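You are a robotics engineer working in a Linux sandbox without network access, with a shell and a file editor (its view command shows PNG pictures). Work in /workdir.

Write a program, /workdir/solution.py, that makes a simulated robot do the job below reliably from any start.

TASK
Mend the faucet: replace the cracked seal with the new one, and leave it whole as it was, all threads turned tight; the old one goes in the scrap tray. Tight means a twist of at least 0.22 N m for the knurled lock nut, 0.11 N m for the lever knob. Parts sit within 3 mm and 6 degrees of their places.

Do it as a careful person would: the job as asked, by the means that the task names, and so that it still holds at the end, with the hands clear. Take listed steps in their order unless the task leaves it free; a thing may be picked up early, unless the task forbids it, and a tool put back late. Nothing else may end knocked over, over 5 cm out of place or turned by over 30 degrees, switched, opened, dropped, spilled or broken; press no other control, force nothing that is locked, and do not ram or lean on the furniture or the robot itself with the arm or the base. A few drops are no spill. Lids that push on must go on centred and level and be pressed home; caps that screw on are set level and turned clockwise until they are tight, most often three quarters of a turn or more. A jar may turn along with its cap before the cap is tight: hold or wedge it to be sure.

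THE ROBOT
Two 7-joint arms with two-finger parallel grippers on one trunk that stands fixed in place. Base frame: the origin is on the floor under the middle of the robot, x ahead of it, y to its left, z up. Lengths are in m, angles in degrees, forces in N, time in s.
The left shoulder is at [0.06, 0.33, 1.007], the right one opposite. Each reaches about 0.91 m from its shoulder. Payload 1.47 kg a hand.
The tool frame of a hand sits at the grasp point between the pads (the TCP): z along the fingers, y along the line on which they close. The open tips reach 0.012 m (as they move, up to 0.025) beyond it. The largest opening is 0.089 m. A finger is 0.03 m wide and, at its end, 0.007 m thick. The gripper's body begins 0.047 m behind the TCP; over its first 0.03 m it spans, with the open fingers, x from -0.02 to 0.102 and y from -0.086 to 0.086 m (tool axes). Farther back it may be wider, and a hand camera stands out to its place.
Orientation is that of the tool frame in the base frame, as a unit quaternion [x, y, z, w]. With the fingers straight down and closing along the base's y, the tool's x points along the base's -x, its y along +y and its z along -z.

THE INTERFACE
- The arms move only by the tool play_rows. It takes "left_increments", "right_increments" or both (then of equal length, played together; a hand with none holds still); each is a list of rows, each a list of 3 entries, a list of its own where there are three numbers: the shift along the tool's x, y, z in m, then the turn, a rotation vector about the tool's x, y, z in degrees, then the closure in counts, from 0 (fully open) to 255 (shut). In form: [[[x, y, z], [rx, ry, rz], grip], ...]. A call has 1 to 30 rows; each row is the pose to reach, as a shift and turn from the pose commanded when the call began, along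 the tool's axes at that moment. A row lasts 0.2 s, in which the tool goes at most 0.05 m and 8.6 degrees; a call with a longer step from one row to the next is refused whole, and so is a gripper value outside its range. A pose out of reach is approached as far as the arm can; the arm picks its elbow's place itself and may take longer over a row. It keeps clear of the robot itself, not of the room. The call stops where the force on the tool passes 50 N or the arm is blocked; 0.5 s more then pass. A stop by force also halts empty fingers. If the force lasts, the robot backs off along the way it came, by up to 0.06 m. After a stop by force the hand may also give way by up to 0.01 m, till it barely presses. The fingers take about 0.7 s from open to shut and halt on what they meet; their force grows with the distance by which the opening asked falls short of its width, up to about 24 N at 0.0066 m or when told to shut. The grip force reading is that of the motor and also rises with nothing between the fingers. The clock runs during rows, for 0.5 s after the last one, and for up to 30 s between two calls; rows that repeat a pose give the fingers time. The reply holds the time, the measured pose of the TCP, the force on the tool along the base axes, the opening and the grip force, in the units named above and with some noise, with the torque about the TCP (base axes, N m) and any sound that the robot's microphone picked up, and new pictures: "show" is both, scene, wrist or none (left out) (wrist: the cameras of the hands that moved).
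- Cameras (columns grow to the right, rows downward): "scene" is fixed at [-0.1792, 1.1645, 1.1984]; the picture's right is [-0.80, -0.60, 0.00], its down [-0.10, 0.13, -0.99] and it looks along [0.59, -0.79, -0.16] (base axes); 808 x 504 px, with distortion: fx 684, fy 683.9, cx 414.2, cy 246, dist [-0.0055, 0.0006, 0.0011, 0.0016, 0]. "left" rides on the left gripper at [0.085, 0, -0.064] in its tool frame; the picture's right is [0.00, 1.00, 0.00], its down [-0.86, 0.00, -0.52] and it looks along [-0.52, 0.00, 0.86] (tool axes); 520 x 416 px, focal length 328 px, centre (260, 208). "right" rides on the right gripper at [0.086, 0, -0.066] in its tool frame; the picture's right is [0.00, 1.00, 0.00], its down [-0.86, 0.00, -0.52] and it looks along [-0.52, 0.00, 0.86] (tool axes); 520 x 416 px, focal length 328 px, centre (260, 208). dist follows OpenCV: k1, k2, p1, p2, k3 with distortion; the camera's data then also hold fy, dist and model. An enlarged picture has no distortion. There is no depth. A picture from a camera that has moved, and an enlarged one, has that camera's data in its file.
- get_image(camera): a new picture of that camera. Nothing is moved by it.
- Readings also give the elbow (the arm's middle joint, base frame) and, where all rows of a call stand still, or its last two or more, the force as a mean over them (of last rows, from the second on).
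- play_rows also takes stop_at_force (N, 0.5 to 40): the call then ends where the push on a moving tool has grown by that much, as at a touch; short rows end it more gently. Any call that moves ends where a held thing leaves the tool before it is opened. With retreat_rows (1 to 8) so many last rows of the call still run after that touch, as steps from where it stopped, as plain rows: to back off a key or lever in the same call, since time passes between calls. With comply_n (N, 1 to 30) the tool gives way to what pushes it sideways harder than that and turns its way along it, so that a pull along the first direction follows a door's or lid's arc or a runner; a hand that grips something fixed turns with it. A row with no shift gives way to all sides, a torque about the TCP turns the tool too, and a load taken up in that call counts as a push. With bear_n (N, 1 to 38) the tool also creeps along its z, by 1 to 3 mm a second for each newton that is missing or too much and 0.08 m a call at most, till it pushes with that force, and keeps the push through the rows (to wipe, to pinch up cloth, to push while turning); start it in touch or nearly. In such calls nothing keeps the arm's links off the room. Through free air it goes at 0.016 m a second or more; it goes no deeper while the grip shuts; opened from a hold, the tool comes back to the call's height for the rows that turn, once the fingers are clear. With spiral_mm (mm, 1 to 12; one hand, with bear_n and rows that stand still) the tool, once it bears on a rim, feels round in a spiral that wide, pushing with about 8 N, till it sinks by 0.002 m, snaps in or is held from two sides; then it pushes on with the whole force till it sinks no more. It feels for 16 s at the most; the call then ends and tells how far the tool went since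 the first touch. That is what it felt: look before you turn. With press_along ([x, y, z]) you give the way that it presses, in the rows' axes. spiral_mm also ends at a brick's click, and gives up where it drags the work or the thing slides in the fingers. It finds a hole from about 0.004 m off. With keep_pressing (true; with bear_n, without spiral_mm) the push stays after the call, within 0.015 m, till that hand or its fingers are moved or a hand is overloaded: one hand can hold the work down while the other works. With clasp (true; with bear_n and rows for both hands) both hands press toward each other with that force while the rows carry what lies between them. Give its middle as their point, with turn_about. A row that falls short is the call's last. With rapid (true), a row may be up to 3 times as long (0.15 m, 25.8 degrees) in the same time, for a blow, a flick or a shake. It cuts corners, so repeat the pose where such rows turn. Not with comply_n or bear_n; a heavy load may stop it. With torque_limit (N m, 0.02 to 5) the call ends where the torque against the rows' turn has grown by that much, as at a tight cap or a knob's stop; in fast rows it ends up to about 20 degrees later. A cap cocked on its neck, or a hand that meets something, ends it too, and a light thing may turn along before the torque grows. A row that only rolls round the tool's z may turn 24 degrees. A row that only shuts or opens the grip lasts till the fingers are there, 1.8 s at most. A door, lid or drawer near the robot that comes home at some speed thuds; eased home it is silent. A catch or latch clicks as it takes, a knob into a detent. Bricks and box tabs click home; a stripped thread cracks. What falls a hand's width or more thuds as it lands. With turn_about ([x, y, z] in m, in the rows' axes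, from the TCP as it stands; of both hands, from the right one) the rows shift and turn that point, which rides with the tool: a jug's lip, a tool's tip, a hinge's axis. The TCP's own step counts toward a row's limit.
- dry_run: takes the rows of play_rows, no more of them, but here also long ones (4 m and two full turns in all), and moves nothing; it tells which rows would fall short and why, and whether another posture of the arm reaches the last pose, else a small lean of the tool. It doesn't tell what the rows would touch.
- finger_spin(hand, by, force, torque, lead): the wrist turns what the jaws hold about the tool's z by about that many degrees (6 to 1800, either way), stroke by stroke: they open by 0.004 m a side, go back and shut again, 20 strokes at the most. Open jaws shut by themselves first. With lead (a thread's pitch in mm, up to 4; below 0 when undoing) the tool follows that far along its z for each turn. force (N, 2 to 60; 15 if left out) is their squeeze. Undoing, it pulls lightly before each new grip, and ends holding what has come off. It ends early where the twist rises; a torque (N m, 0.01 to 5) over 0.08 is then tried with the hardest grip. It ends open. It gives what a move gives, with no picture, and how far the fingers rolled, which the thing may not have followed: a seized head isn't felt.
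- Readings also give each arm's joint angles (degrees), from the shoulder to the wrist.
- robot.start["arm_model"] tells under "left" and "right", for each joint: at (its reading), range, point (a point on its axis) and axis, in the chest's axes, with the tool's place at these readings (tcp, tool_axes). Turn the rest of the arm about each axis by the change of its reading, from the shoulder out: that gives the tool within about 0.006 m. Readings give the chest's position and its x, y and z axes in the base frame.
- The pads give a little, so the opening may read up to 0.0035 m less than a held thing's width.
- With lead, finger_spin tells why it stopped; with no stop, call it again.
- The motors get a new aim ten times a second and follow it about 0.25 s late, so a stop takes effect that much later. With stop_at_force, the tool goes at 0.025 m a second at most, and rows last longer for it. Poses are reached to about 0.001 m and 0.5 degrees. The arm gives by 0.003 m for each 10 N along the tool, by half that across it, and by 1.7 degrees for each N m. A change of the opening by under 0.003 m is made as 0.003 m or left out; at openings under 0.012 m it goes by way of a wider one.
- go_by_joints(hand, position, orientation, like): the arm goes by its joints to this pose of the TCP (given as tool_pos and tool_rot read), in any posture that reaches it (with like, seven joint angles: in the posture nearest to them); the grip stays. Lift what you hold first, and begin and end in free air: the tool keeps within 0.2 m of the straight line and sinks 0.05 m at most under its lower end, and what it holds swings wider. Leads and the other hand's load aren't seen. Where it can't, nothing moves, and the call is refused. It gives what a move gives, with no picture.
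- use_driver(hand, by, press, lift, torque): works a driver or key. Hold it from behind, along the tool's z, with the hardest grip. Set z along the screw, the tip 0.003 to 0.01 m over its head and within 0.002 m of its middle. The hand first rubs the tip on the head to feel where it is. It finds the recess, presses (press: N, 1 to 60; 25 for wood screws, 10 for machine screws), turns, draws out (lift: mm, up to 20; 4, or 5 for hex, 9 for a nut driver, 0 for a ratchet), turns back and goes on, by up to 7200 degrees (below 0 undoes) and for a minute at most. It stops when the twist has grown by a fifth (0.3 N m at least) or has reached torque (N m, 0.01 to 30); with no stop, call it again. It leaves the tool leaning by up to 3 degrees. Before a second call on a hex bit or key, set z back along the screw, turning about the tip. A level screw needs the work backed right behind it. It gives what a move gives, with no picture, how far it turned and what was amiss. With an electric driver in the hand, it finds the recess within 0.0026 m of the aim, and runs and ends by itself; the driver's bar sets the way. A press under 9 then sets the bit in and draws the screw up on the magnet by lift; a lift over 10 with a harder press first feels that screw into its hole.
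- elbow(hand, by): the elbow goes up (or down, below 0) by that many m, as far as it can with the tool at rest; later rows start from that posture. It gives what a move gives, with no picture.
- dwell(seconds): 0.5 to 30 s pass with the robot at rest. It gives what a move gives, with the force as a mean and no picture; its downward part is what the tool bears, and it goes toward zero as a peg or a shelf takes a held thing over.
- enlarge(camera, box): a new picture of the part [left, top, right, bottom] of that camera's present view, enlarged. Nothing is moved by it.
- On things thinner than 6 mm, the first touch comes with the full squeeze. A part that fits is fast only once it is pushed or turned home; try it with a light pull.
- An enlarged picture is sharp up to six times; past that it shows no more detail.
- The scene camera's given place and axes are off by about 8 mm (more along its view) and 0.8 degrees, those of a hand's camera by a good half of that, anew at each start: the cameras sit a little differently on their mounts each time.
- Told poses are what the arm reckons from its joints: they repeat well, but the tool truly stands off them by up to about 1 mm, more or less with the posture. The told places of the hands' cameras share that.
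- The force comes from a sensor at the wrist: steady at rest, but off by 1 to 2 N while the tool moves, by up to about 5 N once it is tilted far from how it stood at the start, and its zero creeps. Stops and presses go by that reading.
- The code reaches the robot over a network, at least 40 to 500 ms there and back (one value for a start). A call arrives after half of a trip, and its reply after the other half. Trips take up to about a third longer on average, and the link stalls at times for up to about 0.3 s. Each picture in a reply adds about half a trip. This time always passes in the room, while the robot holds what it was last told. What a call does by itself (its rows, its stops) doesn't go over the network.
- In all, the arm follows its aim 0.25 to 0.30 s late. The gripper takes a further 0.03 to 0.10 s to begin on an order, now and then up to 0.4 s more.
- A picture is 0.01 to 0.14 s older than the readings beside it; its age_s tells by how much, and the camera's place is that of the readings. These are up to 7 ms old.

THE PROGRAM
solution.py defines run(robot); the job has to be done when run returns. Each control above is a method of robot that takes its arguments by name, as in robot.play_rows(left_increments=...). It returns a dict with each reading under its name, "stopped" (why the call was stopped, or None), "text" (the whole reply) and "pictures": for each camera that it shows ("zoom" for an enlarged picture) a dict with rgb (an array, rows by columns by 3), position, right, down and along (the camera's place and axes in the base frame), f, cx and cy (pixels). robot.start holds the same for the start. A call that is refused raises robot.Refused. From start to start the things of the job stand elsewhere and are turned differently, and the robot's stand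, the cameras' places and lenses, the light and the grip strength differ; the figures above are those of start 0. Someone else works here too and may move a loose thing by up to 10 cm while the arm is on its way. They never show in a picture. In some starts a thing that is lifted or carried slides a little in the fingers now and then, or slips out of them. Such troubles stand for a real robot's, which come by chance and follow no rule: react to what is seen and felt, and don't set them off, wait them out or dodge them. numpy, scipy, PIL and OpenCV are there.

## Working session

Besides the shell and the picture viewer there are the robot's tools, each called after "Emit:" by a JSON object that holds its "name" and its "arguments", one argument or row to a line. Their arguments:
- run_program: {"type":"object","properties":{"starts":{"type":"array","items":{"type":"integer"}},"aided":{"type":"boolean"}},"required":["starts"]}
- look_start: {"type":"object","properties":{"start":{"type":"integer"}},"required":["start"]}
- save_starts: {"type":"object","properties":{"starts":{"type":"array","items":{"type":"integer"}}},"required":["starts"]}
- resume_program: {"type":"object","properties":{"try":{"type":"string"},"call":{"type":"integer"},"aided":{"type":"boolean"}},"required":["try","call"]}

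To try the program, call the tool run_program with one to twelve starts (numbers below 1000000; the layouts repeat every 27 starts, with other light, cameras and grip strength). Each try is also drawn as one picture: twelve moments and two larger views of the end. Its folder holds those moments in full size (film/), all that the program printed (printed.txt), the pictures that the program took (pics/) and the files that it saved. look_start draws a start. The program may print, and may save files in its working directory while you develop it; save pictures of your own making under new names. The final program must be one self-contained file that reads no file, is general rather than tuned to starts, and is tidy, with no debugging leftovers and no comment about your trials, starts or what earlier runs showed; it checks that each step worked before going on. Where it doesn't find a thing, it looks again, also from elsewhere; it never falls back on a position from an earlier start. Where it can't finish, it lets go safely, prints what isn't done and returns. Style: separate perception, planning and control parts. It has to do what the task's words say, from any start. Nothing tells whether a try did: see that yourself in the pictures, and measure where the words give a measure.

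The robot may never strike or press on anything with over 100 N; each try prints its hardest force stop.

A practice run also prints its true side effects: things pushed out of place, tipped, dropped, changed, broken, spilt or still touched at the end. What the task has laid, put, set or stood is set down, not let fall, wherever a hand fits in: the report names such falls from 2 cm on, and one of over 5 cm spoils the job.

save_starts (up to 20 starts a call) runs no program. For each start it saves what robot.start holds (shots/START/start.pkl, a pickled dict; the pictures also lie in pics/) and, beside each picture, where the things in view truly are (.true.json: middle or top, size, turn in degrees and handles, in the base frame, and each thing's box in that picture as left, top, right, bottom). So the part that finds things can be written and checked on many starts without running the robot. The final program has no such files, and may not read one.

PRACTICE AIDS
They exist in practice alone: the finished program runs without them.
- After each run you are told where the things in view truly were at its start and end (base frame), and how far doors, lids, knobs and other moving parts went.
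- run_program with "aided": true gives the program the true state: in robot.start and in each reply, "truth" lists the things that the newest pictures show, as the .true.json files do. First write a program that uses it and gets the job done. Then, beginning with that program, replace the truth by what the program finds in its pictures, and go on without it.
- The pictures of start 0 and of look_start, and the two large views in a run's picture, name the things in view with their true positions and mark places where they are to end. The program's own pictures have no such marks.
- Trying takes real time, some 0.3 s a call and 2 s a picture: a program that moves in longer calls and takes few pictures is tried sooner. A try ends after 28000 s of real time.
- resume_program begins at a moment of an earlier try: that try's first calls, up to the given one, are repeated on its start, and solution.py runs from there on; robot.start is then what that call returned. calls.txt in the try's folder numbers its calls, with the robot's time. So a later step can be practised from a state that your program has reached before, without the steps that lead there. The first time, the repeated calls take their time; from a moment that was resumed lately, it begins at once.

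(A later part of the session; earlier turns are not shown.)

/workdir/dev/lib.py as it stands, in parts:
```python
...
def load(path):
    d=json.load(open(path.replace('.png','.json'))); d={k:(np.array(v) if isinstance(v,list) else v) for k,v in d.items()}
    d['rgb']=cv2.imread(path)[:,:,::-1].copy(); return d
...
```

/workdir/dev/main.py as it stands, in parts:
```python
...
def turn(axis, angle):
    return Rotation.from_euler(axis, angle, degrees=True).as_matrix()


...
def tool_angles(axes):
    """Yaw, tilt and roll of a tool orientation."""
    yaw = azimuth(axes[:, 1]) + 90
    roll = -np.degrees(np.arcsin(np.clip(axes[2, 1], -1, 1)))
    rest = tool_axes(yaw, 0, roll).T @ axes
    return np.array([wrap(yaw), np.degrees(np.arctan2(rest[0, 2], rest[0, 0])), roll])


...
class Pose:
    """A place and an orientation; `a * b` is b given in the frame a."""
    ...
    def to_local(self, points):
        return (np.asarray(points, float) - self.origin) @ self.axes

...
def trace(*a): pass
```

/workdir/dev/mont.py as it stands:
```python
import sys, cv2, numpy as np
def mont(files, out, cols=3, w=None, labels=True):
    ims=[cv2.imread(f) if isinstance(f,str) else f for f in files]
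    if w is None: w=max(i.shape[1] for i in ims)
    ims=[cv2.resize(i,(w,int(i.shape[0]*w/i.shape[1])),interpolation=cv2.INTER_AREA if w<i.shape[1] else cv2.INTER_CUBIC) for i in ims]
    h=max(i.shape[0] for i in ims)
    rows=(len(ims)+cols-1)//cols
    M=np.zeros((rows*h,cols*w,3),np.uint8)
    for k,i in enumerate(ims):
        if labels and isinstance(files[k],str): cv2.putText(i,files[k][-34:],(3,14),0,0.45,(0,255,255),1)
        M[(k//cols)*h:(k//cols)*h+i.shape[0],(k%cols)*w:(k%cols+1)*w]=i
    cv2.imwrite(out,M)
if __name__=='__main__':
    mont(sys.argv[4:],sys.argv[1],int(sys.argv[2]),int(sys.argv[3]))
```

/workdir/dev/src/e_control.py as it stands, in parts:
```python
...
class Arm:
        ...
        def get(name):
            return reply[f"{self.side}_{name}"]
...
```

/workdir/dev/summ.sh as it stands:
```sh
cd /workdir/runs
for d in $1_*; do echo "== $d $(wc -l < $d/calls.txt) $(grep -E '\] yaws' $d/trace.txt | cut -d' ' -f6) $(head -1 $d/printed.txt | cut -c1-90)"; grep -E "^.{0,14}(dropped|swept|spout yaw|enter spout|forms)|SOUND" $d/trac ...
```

Emit:
{"name": "run_program", "arguments": {
  "starts": [164,148,165,135,140,141,144,145,146,191,169,174],
  "aided": true
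}}

```text
start 164: the program ran to its end; ended at 1520 s after 699 calls; force stops 0; side effects: none; picture: runs/053_start164/film.png
truly, at the start (base frame, m): new seal middle [0.627, 0.015, 0.744], turned -108.0 degrees; swivel spout middle [0.568, 0.198, 0.868], turned -25.0 degrees; blue top seal middle [0.643, 0.163, 0.871], turned -45.0 degrees; glide ring middle [0.643, 0.163, 0.88], turned -45.0 degrees; dome cover middle [0.643, 0.163, 0.905], turned -45.0 degrees; faucet lever middle [0.666, 0.14, 0.923], turned -45.0 degrees; knurled lock nut middle [0.643, 0.163, 0.891], turned -45.0 degrees; lever knob middle [0.643, 0.163, 0.943], turned -45.0 degrees; cracked seal middle [0.643, 0.163, 0.812], turned -45.0 degrees; scrap tray top [0.827, -0.057, 0.743], turned -45.0 degrees
truly, at the end (base frame, m): new seal middle [0.643, 0.163, 0.813], turned -7.0 degrees; swivel spout middle [0.568, 0.197, 0.868], turned -25.0 degrees; blue top seal middle [0.644, 0.162, 0.871], turned -46.0 degrees; glide ring middle [0.644, 0.162, 0.88], turned -46.0 degrees; dome cover middle [0.644, 0.162, 0.905], turned -46.0 degrees; faucet lever middle [0.666, 0.141, 0.923], turned -44.0 degrees; knurled lock nut middle [0.643, 0.163, 0.891], turned 74.0 degrees; lever knob middle [0.643, 0.163, 0.943], turned -106.0 degrees; cracked seal middle [0.821, -0.055, 0.748], turned -102.0 degrees; scrap tray top [0.828, -0.058, 0.743], turned -45.0 degrees; faucet leaflet middle [0.91, 0.271, 0.873], turned -54.0 degrees; scrap tray middle [0.828, -0.058, 0.754], turned -45.0 degrees
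The faucet is mended.
calls 699 pics 74 sim 1520.1 real 1603 cpu 28

start 148: the program ran to its end; ended at 1387 s after 697 calls; force stops 0; side effects: none; picture: runs/053_start148/film.png
truly, at the start (base frame, m): new seal middle [0.579, 0.13, 0.744], turned 75.0 degrees; swivel spout middle [0.568, 0.269, 0.868], turned -25.0 degrees; blue top seal middle [0.643, 0.233, 0.871], turned -45.0 degrees; glide ring middle [0.643, 0.233, 0.88], turned -45.0 degrees; dome cover middle [0.643, 0.233, 0.905], turned -45.0 degrees; faucet lever middle [0.666, 0.211, 0.923], turned -45.0 degrees; knurled lock nut middle [0.643, 0.233, 0.891], turned -45.0 degrees; lever knob middle [0.643, 0.233, 0.943], turned -45.0 degrees; cracked seal middle [0.643, 0.233, 0.812], turned -45.0 degrees; scrap tray top [0.827, 0.014, 0.743], turned -45.0 degrees
truly, at the end (base frame, m): new seal middle [0.643, 0.233, 0.813], turned 111.0 degrees; swivel spout middle [0.568, 0.268, 0.868], turned -25.0 degrees; blue top seal middle [0.644, 0.233, 0.871], turned -47.0 degrees; glide ring middle [0.644, 0.233, 0.88], turned -45.0 degrees; dome cover middle [0.643, 0.233, 0.905], turned -44.0 degrees; faucet lever middle [0.666, 0.211, 0.923], turned -44.0 degrees; knurled lock nut middle [0.643, 0.233, 0.891], turned 86.0 degrees; lever knob middle [0.643, 0.233, 0.943], turned -101.0 degrees; cracked seal middle [0.82, 0.015, 0.748], turned -90.0 degrees; scrap tray top [0.828, 0.014, 0.743], turned -45.0 degrees; scrap tray middle [0.828, 0.014, 0.754], turned -45.0 degrees
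The faucet is mended.
calls 697 pics 76 sim 1387.0 real 1458 cpu 29

start 165: the program ran to its end; ended at 1489 s after 724 calls; force stops 0; side effects: none; picture: runs/053_start165/film.png
truly, at the start (base frame, m): new seal middle [0.676, -0.149, 0.744], turned 161.0 degrees; swivel spout middle [0.568, 0.127, 0.868], turned -25.0 degrees; blue top seal middle [0.643, 0.092, 0.871], turned -45.0 degrees; glide ring middle [0.643, 0.092, 0.88], turned -45.0 degrees; dome cover middle [0.643, 0.092, 0.905], turned -45.0 degrees; faucet lever middle [0.666, 0.07, 0.923], turned -45.0 degrees; knurled lock nut middle [0.643, 0.092, 0.891], turned -45.0 degrees; lever knob middle [0.643, 0.092, 0.943], turned -45.0 degrees; cracked seal middle [0.643, 0.092, 0.812], turned -45.0 degrees; scrap tray top [0.766, -0.036, 0.743], turned 162.0 degrees
truly, at the end (base frame, m): new seal middle [0.643, 0.092, 0.812], turned -165.0 degrees; swivel spout middle [0.568, 0.126, 0.868], turned -24.0 degrees; blue top seal middle [0.644, 0.091, 0.871], turned -45.0 degrees; glide ring middle [0.644, 0.092, 0.88], turned -45.0 degrees; dome cover middle [0.643, 0.092, 0.905], turned -46.0 degrees; faucet lever middle [0.666, 0.069, 0.923], turned -45.0 degrees; knurled lock nut middle [0.643, 0.092, 0.891], turned 70.0 degrees; lever knob middle [0.643, 0.092, 0.943], turned 75.0 degrees; cracked seal middle [0.756, -0.037, 0.748], turned -53.0 degrees; scrap tray top [0.766, -0.036, 0.743], turned 162.0 degrees; scrap tray middle [0.766, -0.036, 0.754], turned 162.0 degrees; faucet leaflet middle [0.966, 0.137, 0.873], turned -46.0 degrees
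The faucet is mended.
calls 724 pics 77 sim 1489.3 real 1578 cpu 30

start 135: the program ran to its end; ended at 1495 s after 676 calls; force stops 0; side effects: none; picture: runs/053_start135/film.png
truly, at the start (base frame, m): new seal middle [0.517, 0.151, 0.744], turned -81.0 degrees; swivel spout middle [0.641, 0.338, 0.868], turned -70.0 degrees; blue top seal middle [0.67, 0.26, 0.871], turned -90.0 degrees; glide ring middle [0.67, 0.26, 0.88], turned -90.0 degrees; dome cover middle [0.67, 0.26, 0.905], turned -90.0 degrees; faucet lever middle [0.67, 0.229, 0.923], turned -90.0 degrees; knurled lock nut middle [0.67, 0.26, 0.891], turned -90.0 degrees; lever knob middle [0.67, 0.26, 0.943], turned -90.0 degrees; cracked seal middle [0.67, 0.26, 0.812], turned -90.0 degrees; scrap tray top [0.692, 0.075, 0.743], turned 30.0 degrees; leg socket middle [0.51, -0.165, 0.762], turned 0.0 degrees; leg socket middle [0.612, -0.165, 0.762], turned 0.0 degrees; leg socket middle [0.51, -0.247, 0.762], turned 0.0 degrees
truly, at the end (base frame, m): new seal middle [0.669, 0.26, 0.812], turned -19.0 degrees; swivel spout middle [0.642, 0.338, 0.868], turned -71.0 degrees; blue top seal middle [0.67, 0.259, 0.871], turned -90.0 degrees; glide ring middle [0.67, 0.259, 0.88], turned -91.0 degrees; dome cover middle [0.67, 0.26, 0.905], turned -91.0 degrees; faucet lever middle [0.671, 0.229, 0.923], turned -89.0 degrees; knurled lock nut middle [0.67, 0.26, 0.891], turned 5.0 degrees; lever knob middle [0.67, 0.26, 0.943], turned -142.0 degrees; cracked seal middle [0.68, 0.071, 0.748], turned -113.0 degrees; scrap tray top [0.692, 0.075, 0.743], turned 30.0 degrees; scrap tray middle [0.692, 0.075, 0.754], turned 30.0 degrees; cabinet leg middle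 [0.655, -0.692, 0.787], turned -90.0 degrees; faucet leaflet middle [0.969, 0.131, 0.873], turned -79.0 degrees; cabinet floor panel middle [0.605, -0.472, 0.749], turned -90.0 degrees
The faucet is mended.
calls 676 pics 74 sim 1494.6 real 1546 cpu 28

start 140: the program ran to its end; ended at 1418 s after 704 calls; force stops 0; side effects: none; picture: runs/053_start140/film.png
truly, at the start (base frame, m): new seal middle [0.489, 0.139, 0.744], turned -39.0 degrees; swivel spout middle [0.641, 0.188, 0.868], turned -70.0 degrees; blue top seal middle [0.67, 0.11, 0.871], turned -90.0 degrees; glide ring middle [0.67, 0.11, 0.88], turned -90.0 degrees; dome cover middle [0.67, 0.11, 0.905], turned -90.0 degrees; faucet lever middle [0.67, 0.079, 0.923], turned -90.0 degrees; knurled lock nut middle [0.67, 0.11, 0.891], turned -90.0 degrees; lever knob middle [0.67, 0.11, 0.943], turned -90.0 degrees; cracked seal middle [0.67, 0.11, 0.812], turned -90.0 degrees; scrap tray top [0.645, -0.175, 0.743], turned -90.0 degrees
truly, at the end (base frame, m): new seal middle [0.67, 0.11, 0.812], turned 14.0 degrees; swivel spout middle [0.641, 0.188, 0.868], turned -70.0 degrees; blue top seal middle [0.67, 0.109, 0.871], turned -91.0 degrees; glide ring middle [0.67, 0.109, 0.88], turned -90.0 degrees; dome cover middle [0.67, 0.11, 0.905], turned -89.0 degrees; faucet lever middle [0.669, 0.079, 0.923], turned -91.0 degrees; knurled lock nut middle [0.67, 0.11, 0.891], turned -140.0 degrees; lever knob middle [0.67, 0.11, 0.943], turned 27.0 degrees; cracked seal middle [0.637, -0.17, 0.748], turned -139.0 degrees; scrap tray top [0.645, -0.175, 0.743], turned -90.0 degrees; leg socket middle [0.51, -0.397, 0.762], turned 0.0 degrees; cabinet floor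 panel middle [0.605, -0.622, 0.749], turned -90.0 degrees; scrap tray middle [0.645, -0.175, 0.754], turned -90.0 degrees
The faucet is mended.
calls 704 pics 74 sim 1417.6 real 1503 cpu 29

start 141: the program ran to its end; ended at 1726 s after 731 calls; force stops 0; side effects: none; picture: runs/053_start141/film.png
truly, at the start (base frame, m): new seal middle [0.603, 0.048, 0.744], turned -57.0 degrees; swivel spout middle [0.641, 0.238, 0.868], turned -70.0 degrees; blue top seal middle [0.67, 0.16, 0.871], turned -90.0 degrees; glide ring middle [0.67, 0.16, 0.88], turned -90.0 degrees; dome cover middle [0.67, 0.16, 0.905], turned -90.0 degrees; faucet lever middle [0.67, 0.129, 0.923], turned -90.0 degrees; knurled lock nut middle [0.67, 0.16, 0.891], turned -90.0 degrees; lever knob middle [0.67, 0.16, 0.943], turned -90.0 degrees; cracked seal middle [0.67, 0.16, 0.812], turned -90.0 degrees; scrap tray top [0.612, -0.07, 0.743], turned -13.0 degrees
truly, at the end (base frame, m): new seal middle [0.67, 0.16, 0.812], turned -112.0 degrees; swivel spout middle [0.641, 0.238, 0.868], turned -70.0 degrees; blue top seal middle [0.67, 0.159, 0.871], turned -92.0 degrees; glide ring middle [0.67, 0.159, 0.88], turned -76.0 degrees; dome cover middle [0.67, 0.16, 0.905], turned -90.0 degrees; faucet lever middle [0.67, 0.128, 0.923], turned -89.0 degrees; knurled lock nut middle [0.67, 0.16, 0.891], turned 31.0 degrees; lever knob middle [0.67, 0.16, 0.943], turned 28.0 degrees; cracked seal middle [0.603, -0.071, 0.748], turned -124.0 degrees; scrap tray top [0.612, -0.07, 0.743], turned -13.0 degrees; scrap tray middle [0.612, -0.07, 0.754], turned -13.0 degrees; cabinet floor panel middle [0.605, -0.572, 0.749], turned -90.0 degrees; faucet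 leaflet middle [0.922, -0.03, 0.873], turned -93.0 degrees; leg socket middle [0.51, -0.347, 0.762], turned 0.0 degrees
The faucet is mended.
calls 731 pics 73 sim 1726.3 real 1812 cpu 28

start 144: the program ran to its end; ended at 1699 s after 772 calls; force stops 0; side effects: none; picture: runs/053_start144/film.png
truly, at the start (base frame, m): new seal middle [0.569, 0.147, 0.744], turned 104.0 degrees; swivel spout middle [0.641, 0.338, 0.868], turned -70.0 degrees; blue top seal middle [0.67, 0.26, 0.871], turned -90.0 degrees; glide ring middle [0.67, 0.26, 0.88], turned -90.0 degrees; dome cover middle [0.67, 0.26, 0.905], turned -90.0 degrees; faucet lever middle [0.67, 0.229, 0.923], turned -90.0 degrees; knurled lock nut middle [0.67, 0.26, 0.891], turned -90.0 degrees; lever knob middle [0.67, 0.26, 0.943], turned -90.0 degrees; cracked seal middle [0.67, 0.26, 0.812], turned -90.0 degrees; scrap tray top [0.645, -0.025, 0.743], turned -90.0 degrees
truly, at the end (base frame, m): new seal middle [0.669, 0.26, 0.812], turned 140.0 degrees; swivel spout middle [0.641, 0.338, 0.868], turned -69.0 degrees; blue top seal middle [0.67, 0.259, 0.871], turned -90.0 degrees; glide ring middle [0.67, 0.259, 0.88], turned -126.0 degrees; dome cover middle [0.67, 0.26, 0.905], turned -90.0 degrees; faucet lever middle [0.671, 0.229, 0.923], turned -89.0 degrees; knurled lock nut middle [0.67, 0.26, 0.891], turned 57.0 degrees; lever knob middle [0.67, 0.26, 0.943], turned -144.0 degrees; cracked seal middle [0.635, -0.028, 0.748], turned -120.0 degrees; scrap tray top [0.645, -0.026, 0.743], turned -90.0 degrees; faucet leaflet middle [0.913, 0.093, 0.873], turned -80.0 degrees; scrap tray middle [0.645, -0.026, 0.754], turned -90.0 degrees; cabinet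 leg middle [0.655, -0.692, 0.787], turned -90.0 degrees; cabinet floor panel middle [0.605, -0.472, 0.749], turned -90.0 degrees
The faucet is mended.
calls 772 pics 87 sim 1698.8 real 1722 cpu 37

start 145: the program ran to its end; ended at 1524 s after 703 calls; force stops 0; side effects: none; picture: runs/053_start145/film.png
truly, at the start (base frame, m): new seal middle [0.485, 0.031, 0.744], turned 54.0 degrees; swivel spout middle [0.641, 0.188, 0.868], turned -70.0 degrees; blue top seal middle [0.67, 0.11, 0.871], turned -90.0 degrees; glide ring middle [0.67, 0.11, 0.88], turned -90.0 degrees; dome cover middle [0.67, 0.11, 0.905], turned -90.0 degrees; faucet lever middle [0.67, 0.079, 0.923], turned -90.0 degrees; knurled lock nut middle [0.67, 0.11, 0.891], turned -90.0 degrees; lever knob middle [0.67, 0.11, 0.943], turned -90.0 degrees; cracked seal middle [0.67, 0.11, 0.812], turned -90.0 degrees; scrap tray top [0.691, -0.057, 0.743], turned -16.0 degrees
truly, at the end (base frame, m): new seal middle [0.669, 0.11, 0.812], turned 123.0 degrees; swivel spout middle [0.642, 0.188, 0.868], turned -71.0 degrees; blue top seal middle [0.67, 0.109, 0.871], turned -90.0 degrees; glide ring middle [0.67, 0.109, 0.88], turned -90.0 degrees; dome cover middle [0.671, 0.11, 0.905], turned -90.0 degrees; faucet lever middle [0.67, 0.079, 0.923], turned -90.0 degrees; knurled lock nut middle [0.67, 0.11, 0.891], turned 23.0 degrees; lever knob middle [0.67, 0.11, 0.943], turned -149.0 degrees; cracked seal middle [0.68, -0.057, 0.748], turned -120.0 degrees; scrap tray top [0.691, -0.057, 0.743], turned -16.0 degrees; scrap tray middle [0.691, -0.057, 0.754], turned -16.0 degrees; leg socket middle [0.51, -0.397, 0.762], turned 0.0 degrees; cabinet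 floor panel middle [0.605, -0.622, 0.749], turned -90.0 degrees
The faucet is mended.
calls 703 pics 75 sim 1523.5 real 1569 cpu 29

start 146: the program ran to its end; ended at 1498 s after 746 calls; force stops 0; side effects: none; picture: runs/053_start146/film.png
truly, at the start (base frame, m): new seal middle [0.654, 0.322, 0.744], turned -169.0 degrees; swivel spout middle [0.641, 0.288, 0.868], turned -70.0 degrees; blue top seal middle [0.67, 0.21, 0.871], turned -90.0 degrees; glide ring middle [0.67, 0.21, 0.88], turned -90.0 degrees; dome cover middle [0.67, 0.21, 0.905], turned -90.0 degrees; faucet lever middle [0.67, 0.179, 0.923], turned -90.0 degrees; knurled lock nut middle [0.67, 0.21, 0.891], turned -90.0 degrees; lever knob middle [0.67, 0.21, 0.943], turned -90.0 degrees; cracked seal middle [0.67, 0.21, 0.812], turned -90.0 degrees; scrap tray top [0.581, 0.002, 0.743], turned -148.0 degrees
truly, at the end (base frame, m): new seal middle [0.67, 0.21, 0.812], turned 146.0 degrees; swivel spout middle [0.641, 0.288, 0.868], turned -70.0 degrees; blue top seal middle [0.67, 0.21, 0.871], turned -91.0 degrees; glide ring middle [0.67, 0.209, 0.88], turned -92.0 degrees; dome cover middle [0.671, 0.21, 0.905], turned -104.0 degrees; faucet lever middle [0.67, 0.178, 0.923], turned -89.0 degrees; knurled lock nut middle [0.67, 0.21, 0.891], turned 29.0 degrees; lever knob middle [0.67, 0.21, 0.943], turned -148.0 degrees; cracked seal middle [0.572, -0.001, 0.748], turned -112.0 degrees; scrap tray middle [0.581, 0.001, 0.754], turned -148.0 degrees; cabinet floor panel middle [0.605, -0.522, 0.749], turned -90.0 degrees; cabinet leg middle [0.655, -0.742, 0.787], turned -90.0 degrees; faucet leaflet middle [0.933, -0.022, 0.873], turned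 -74.0 degrees
The faucet is mended.
calls 746 pics 82 sim 1497.8 real 1571 cpu 31

start 191: the program ran to its end; ended at 1639 s after 713 calls; force stops 0; side effects: none; picture: runs/053_start191/film.png
truly, at the start (base frame, m): new seal middle [0.627, 0.015, 0.744], turned -108.0 degrees; swivel spout middle [0.568, 0.198, 0.868], turned -25.0 degrees; blue top seal middle [0.643, 0.163, 0.871], turned -45.0 degrees; glide ring middle [0.643, 0.163, 0.88], turned -45.0 degrees; dome cover middle [0.644, 0.162, 0.905], turned -45.0 degrees; faucet lever middle [0.666, 0.14, 0.923], turned -45.0 degrees; knurled lock nut middle [0.644, 0.162, 0.891], turned -45.0 degrees; lever knob middle [0.644, 0.162, 0.943], turned -45.0 degrees; cracked seal middle [0.644, 0.162, 0.812], turned -45.0 degrees; scrap tray top [0.827, -0.057, 0.743], turned -45.0 degrees
truly, at the end (base frame, m): new seal middle [0.643, 0.163, 0.812], turned -10.0 degrees; swivel spout middle [0.568, 0.198, 0.868], turned -26.0 degrees; glide ring middle [0.644, 0.162, 0.88], turned -46.0 degrees; dome cover middle [0.644, 0.162, 0.905], turned -46.0 degrees; faucet lever middle [0.666, 0.14, 0.923], turned -44.0 degrees; knurled lock nut middle [0.644, 0.162, 0.891], turned 74.0 degrees; lever knob middle [0.644, 0.162, 0.943], turned 75.0 degrees; cracked seal middle [0.818, -0.055, 0.748], turned -102.0 degrees; scrap tray top [0.827, -0.057, 0.743], turned -45.0 degrees; faucet leaflet middle [0.91, 0.271, 0.873], turned -54.0 degrees; scrap tray middle [0.827, -0.057, 0.754], turned -45.0 degrees
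The faucet is mended.
calls 713 pics 75 sim 1639.0 real 1701 cpu 28

start 169: the program ran to its end; ended at 1410 s after 708 calls; force stops 0; side effects: none; picture: runs/053_start169/film.png
truly, at the start (base frame, m): new seal middle [0.607, 0.193, 0.744], turned -171.0 degrees; swivel spout middle [0.641, 0.138, 0.868], turned -70.0 degrees; blue top seal middle [0.67, 0.06, 0.871], turned -90.0 degrees; glide ring middle [0.67, 0.06, 0.88], turned -90.0 degrees; dome cover middle [0.67, 0.06, 0.905], turned -90.0 degrees; faucet lever middle [0.67, 0.029, 0.923], turned -90.0 degrees; knurled lock nut middle [0.67, 0.06, 0.891], turned -90.0 degrees; lever knob middle [0.67, 0.06, 0.943], turned -90.0 degrees; cracked seal middle [0.67, 0.06, 0.812], turned -90.0 degrees; scrap tray top [0.645, -0.225, 0.743], turned -90.0 degrees
truly, at the end (base frame, m): new seal middle [0.67, 0.061, 0.812], turned -109.0 degrees; swivel spout middle [0.642, 0.138, 0.868], turned -71.0 degrees; blue top seal middle [0.67, 0.059, 0.871], turned -92.0 degrees; glide ring middle [0.67, 0.059, 0.88], turned -92.0 degrees; dome cover middle [0.67, 0.06, 0.905], turned -84.0 degrees; faucet lever middle [0.67, 0.028, 0.923], turned -90.0 degrees; knurled lock nut middle [0.67, 0.06, 0.891], turned -145.0 degrees; lever knob middle [0.67, 0.06, 0.943], turned -148.0 degrees; cracked seal middle [0.64, -0.218, 0.748], turned -161.0 degrees; scrap tray top [0.645, -0.225, 0.743], turned -90.0 degrees; leg socket middle [0.51, -0.447, 0.762], turned 0.0 degrees; cabinet floor panel middle [0.605, -0.672, 0.749], turned -90.0 degrees; leg socket middle [0.51, -0.365, 0.762], turned 0.0 degrees; leg socket middle [0.612, -0.447, 0.762], turned 0.0 degrees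; scrap tray middle [0.645, -0.225, 0.754], turned -90.0 degrees
The faucet is mended.
calls 708 pics 73 sim 1410.4 real 1535 cpu 29

start 174: the program ran to its end; ended at 1502 s after 711 calls; force stops 0; side effects: none; picture: runs/053_start174/film.png
truly, at the start (base frame, m): new seal middle [0.728, -0.046, 0.744], turned 178.0 degrees; swivel spout middle [0.641, 0.188, 0.868], turned -70.0 degrees; blue top seal middle [0.67, 0.11, 0.871], turned -90.0 degrees; glide ring middle [0.67, 0.11, 0.88], turned -90.0 degrees; dome cover middle [0.67, 0.11, 0.905], turned -90.0 degrees; faucet lever middle [0.67, 0.079, 0.923], turned -90.0 degrees; knurled lock nut middle [0.67, 0.11, 0.891], turned -90.0 degrees; lever knob middle [0.67, 0.11, 0.943], turned -90.0 degrees; cracked seal middle [0.67, 0.11, 0.812], turned -90.0 degrees; scrap tray top [0.573, -0.082, 0.743], turned 80.0 degrees
truly, at the end (base frame, m): new seal middle [0.669, 0.11, 0.812], turned -77.0 degrees; swivel spout middle [0.642, 0.188, 0.868], turned -71.0 degrees; blue top seal middle [0.67, 0.109, 0.871], turned -92.0 degrees; glide ring middle [0.67, 0.109, 0.88], turned -90.0 degrees; dome cover middle [0.67, 0.111, 0.905], turned -105.0 degrees; faucet lever middle [0.669, 0.079, 0.923], turned -91.0 degrees; knurled lock nut middle [0.67, 0.11, 0.891], turned -140.0 degrees; lever knob middle [0.67, 0.11, 0.943], turned -149.0 degrees; cracked seal middle [0.575, -0.071, 0.748], turned 141.0 degrees; scrap tray top [0.573, -0.082, 0.743], turned 80.0 degrees; scrap tray middle [0.573, -0.082, 0.754], turned 80.0 degrees; leg socket middle [0.51, -0.397, 0.762], turned 0.0 degrees; cabinet floor panel middle [0.605, -0.622, 0.749], turned -90.0 degrees
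The faucet is mended.
calls 711 pics 77 sim 1501.6 real 1586 cpu 30
```

```bash
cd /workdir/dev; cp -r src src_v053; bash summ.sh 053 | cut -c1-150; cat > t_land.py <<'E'
from off import *
for d in sorted(glob.glob('/workdir/runs/05[13]_start*')):
    txt=open(d+'/trace.txt').read(); m=re.search(r'\[(\d+) \d+s\] in tray (\[.*?\])',txt)
    if not m: continue
    log=pickle.load(open(d+'/log.pkl','rb'))['log']; n=int(m[1]); r=log[n][2]
    tool=Pose(r['left_tool_pos'],Rotation.from_quat(r['left_tool_rot']).as_matrix()); yaw,tilt,_=tool_angles(tool.axes)
    def tr(k,name): return [t for t in log[k][2].get('truth') or [] if t['name']==name and 'centre' in t]
    k=[k for k in range(n,n+6) if log[k][2].get('pictures')][0]; s,t=tr(k,'cracked seal'),[t for t in log[k][2]['truth'] if t['name']=='scrap tray']
    k0=[k for k in range(n-5,n) if log[k][2].get('pictures')][-1]; s0=tr(k0,'cracked seal'); r0=log[k0-1][2]; tool0=Pose(r0['left_tool_pos'],Rotation.from_quat(r0['left_tool_rot']).as_matrix())
    c=np.array(t[0].get('centre',t[0].get('top')))
    print(d[-12:],round(tilt),m[2],(turn('z',-yaw)@(np.array(s[0]['centre'])-c)*1000).round()[:2],s0 and (tool0.to_local(s0[0]['centre'])*1000).round(),s0 and s0[0].get('tilt'))
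E
python3 t_land.py
```

```text
== 053_start135 676 109.9 The faucet is mended.
e-12 e-12 yaw 110.1; yaw 110.9; yaw 109.4; 
== 053_start140 704 109.9 The faucet is mended.
e-12 e-12 yaw 111.8; yaw 110.5; yaw 110; 
== 053_start141 731 109.8 The faucet is mended.
e-12 e-12 yaw 110.6; yaw 109.7; 
== 053_start144 772 110 The faucet is mended.
THUD 
  [149 306s] dropped faucet lever <[0.6623 0.1067 0.8152] yaw -20.5 lean 0.1>
f:lever f:lever THUD 
  [281 575s] dropped knurled lock nut <[0.5062 0.3289 0.9851] yaw -12.3 lean 0.1>
f:lock f:lock THUD 
  [311 643s] dropped glide ring <[0.5014 0.0595 0.8149] yaw -31.4 lean 0.4>
f:ring f:ring e-5 e-11 e-12 yaw 111.8; yaw 111; 
  [582 1141s] dropped knurled lock nut <[0.5171 0.324 0.8617] yaw -31.0 lean 0.4>
f:lock f:lock yaw 110.7; 
== 053_start145 703 109.9 The faucet is mended.
e-12 e-12 yaw 110; yaw 110.7; yaw 109.6; 
== 053_start146 746 109.8 The faucet is mended.
e-12 e-12 yaw 111.6; yaw 111.3; yaw 110.6; 
== 053_start148 697 155.1 The faucet is mended.
e-12 e-12 yaw 155.3; yaw 156.3; yaw 155.1; 
== 053_start164 699 154.9 The faucet is mended.
e-13 e-12 yaw 156.8; yaw 155.8; yaw 155.1; 
== 053_start165 724 155.1 The faucet is mended.
e-13 e-12 yaw 156.8; yaw 155.8; 
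== 053_start169 708 109.7 The faucet is mended.
e-12 e-12 yaw 110.4; yaw 109.5; 
== 053_start174 711 110.1 The faucet is mended.
e-12 e-12 yaw 110.8; yaw 109.7; 
== 053_start191 713 154.9 The faucet is mended.
e-12 e-11 yaw 155.2; yaw 155.9; yaw 154.2; 
051_start108 25 [ 0.17   -0.5335 10.5009] [-9.  3.] [-5.  0. 17.] 2
051_start109 25 [ 0.3775 -0.4234 10.6014] [-10.   1.] [-6.  0. 17.] 0Traceback (most recent call last):
  File "/workdir/dev/t_land.py", line 8, in <module>
    k=[k for k in range(n,n+6) if log[k][2].get('pictures')][0]; s,t=tr(k,'cracked seal'),[t for t in log[k][2]['truth'] if t['name']=='scrap tray']
      ~~~~~~~~~~~~~~~~~~~~~~~~~~~~~~~~~~~~~~~~~~~~~~~~~~~~~~^^^
IndexError: list index out of range
```

```bash
cd /workdir/dev; ls; wc -l src/*.py; cat build.py; diff -rq src src_v053 && echo same
```

```text
__pycache__
a.png
b.png
b0.png
b1.png
b2.png
b3.png
b4.png
b5.png
build.py
e1.py
e2.py
e3.py
e4.py
ed.py
exp.py
exp1.py
exp2.py
harness.py
job_collect.py
k1.py
kin.py
lean_data.pkl
lib.py
m.png
main.py
mkres.py
mont.py
mount3.pkl
mount6.pkl
mount7.pkl
off.py
p0.png
p1.png
p2.png
p3.png
p4.png
p5.png
peg.py
res_state.py
side.py
src
src_v040b
src_v042b
src_v047
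src_v049
src_v051
src_v053
summ.sh
t1.py
t_a.py
t_body.py
t_cal.py
t_cal2.py
t_calls.py
t_col.py
t_col2.py
t_err.py
t_f.py
t_far.py
t_free.py
t_g.py
t_h.py
t_i.py
t_j.py
t_k.py
t_kin.py
t_land.py
t_lay.py
t_lean.py
t_lean2.py
t_lean3.py
t_lean4.py
t_lean5.py
t_link.py
t_link2.py
t_log.py
t_map.py
t_moved.py
t_mv.py
t_nut.py
t_peg.py
t_plan.py
t_reach.py
t_relay.py
t_rim.py
t_route.py
t_side.py
t_slab.py
t_smoke.py
t_sur.py
t_sweep.py
t_tray.py
t_unc.py
t_wood.py
t_x.py
   130 src/a_base.py
   213 src/b_shapes.py
   441 src/c_perception.py
   356 src/d_planning.py
   140 src/e_control.py
  1019 src/f_job.py
  2299 total
"""build.py [final] [job file]: concatenates src/*.py into ../solution.py (with the dev harness unless 'final')."""
import sys,glob,re
final='final' in sys.argv
extra=[a for a in sys.argv[1:] if a.endswith('.py')]
txt=''.join(open(f).read() for f in sorted(glob.glob('/workdir/dev/src/*.py')))
open('/workdir/dev/main.py','w').write(txt+'\n\ndef trace(*a): pass\n')
if final:
    txt='\n'.join(l for l in txt.split('\n') if not l.lstrip().startswith('trace(')).rstrip('\n')+'\n'
else:
    txt+='\n'+''.join(open(f).read() for f in extra)+open('/workdir/dev/harness.py').read()
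open('/workdir/solution.py','w').write(txt)
compile(txt,'solution.py','exec'); print('lines',txt.count('\n'))
same
```

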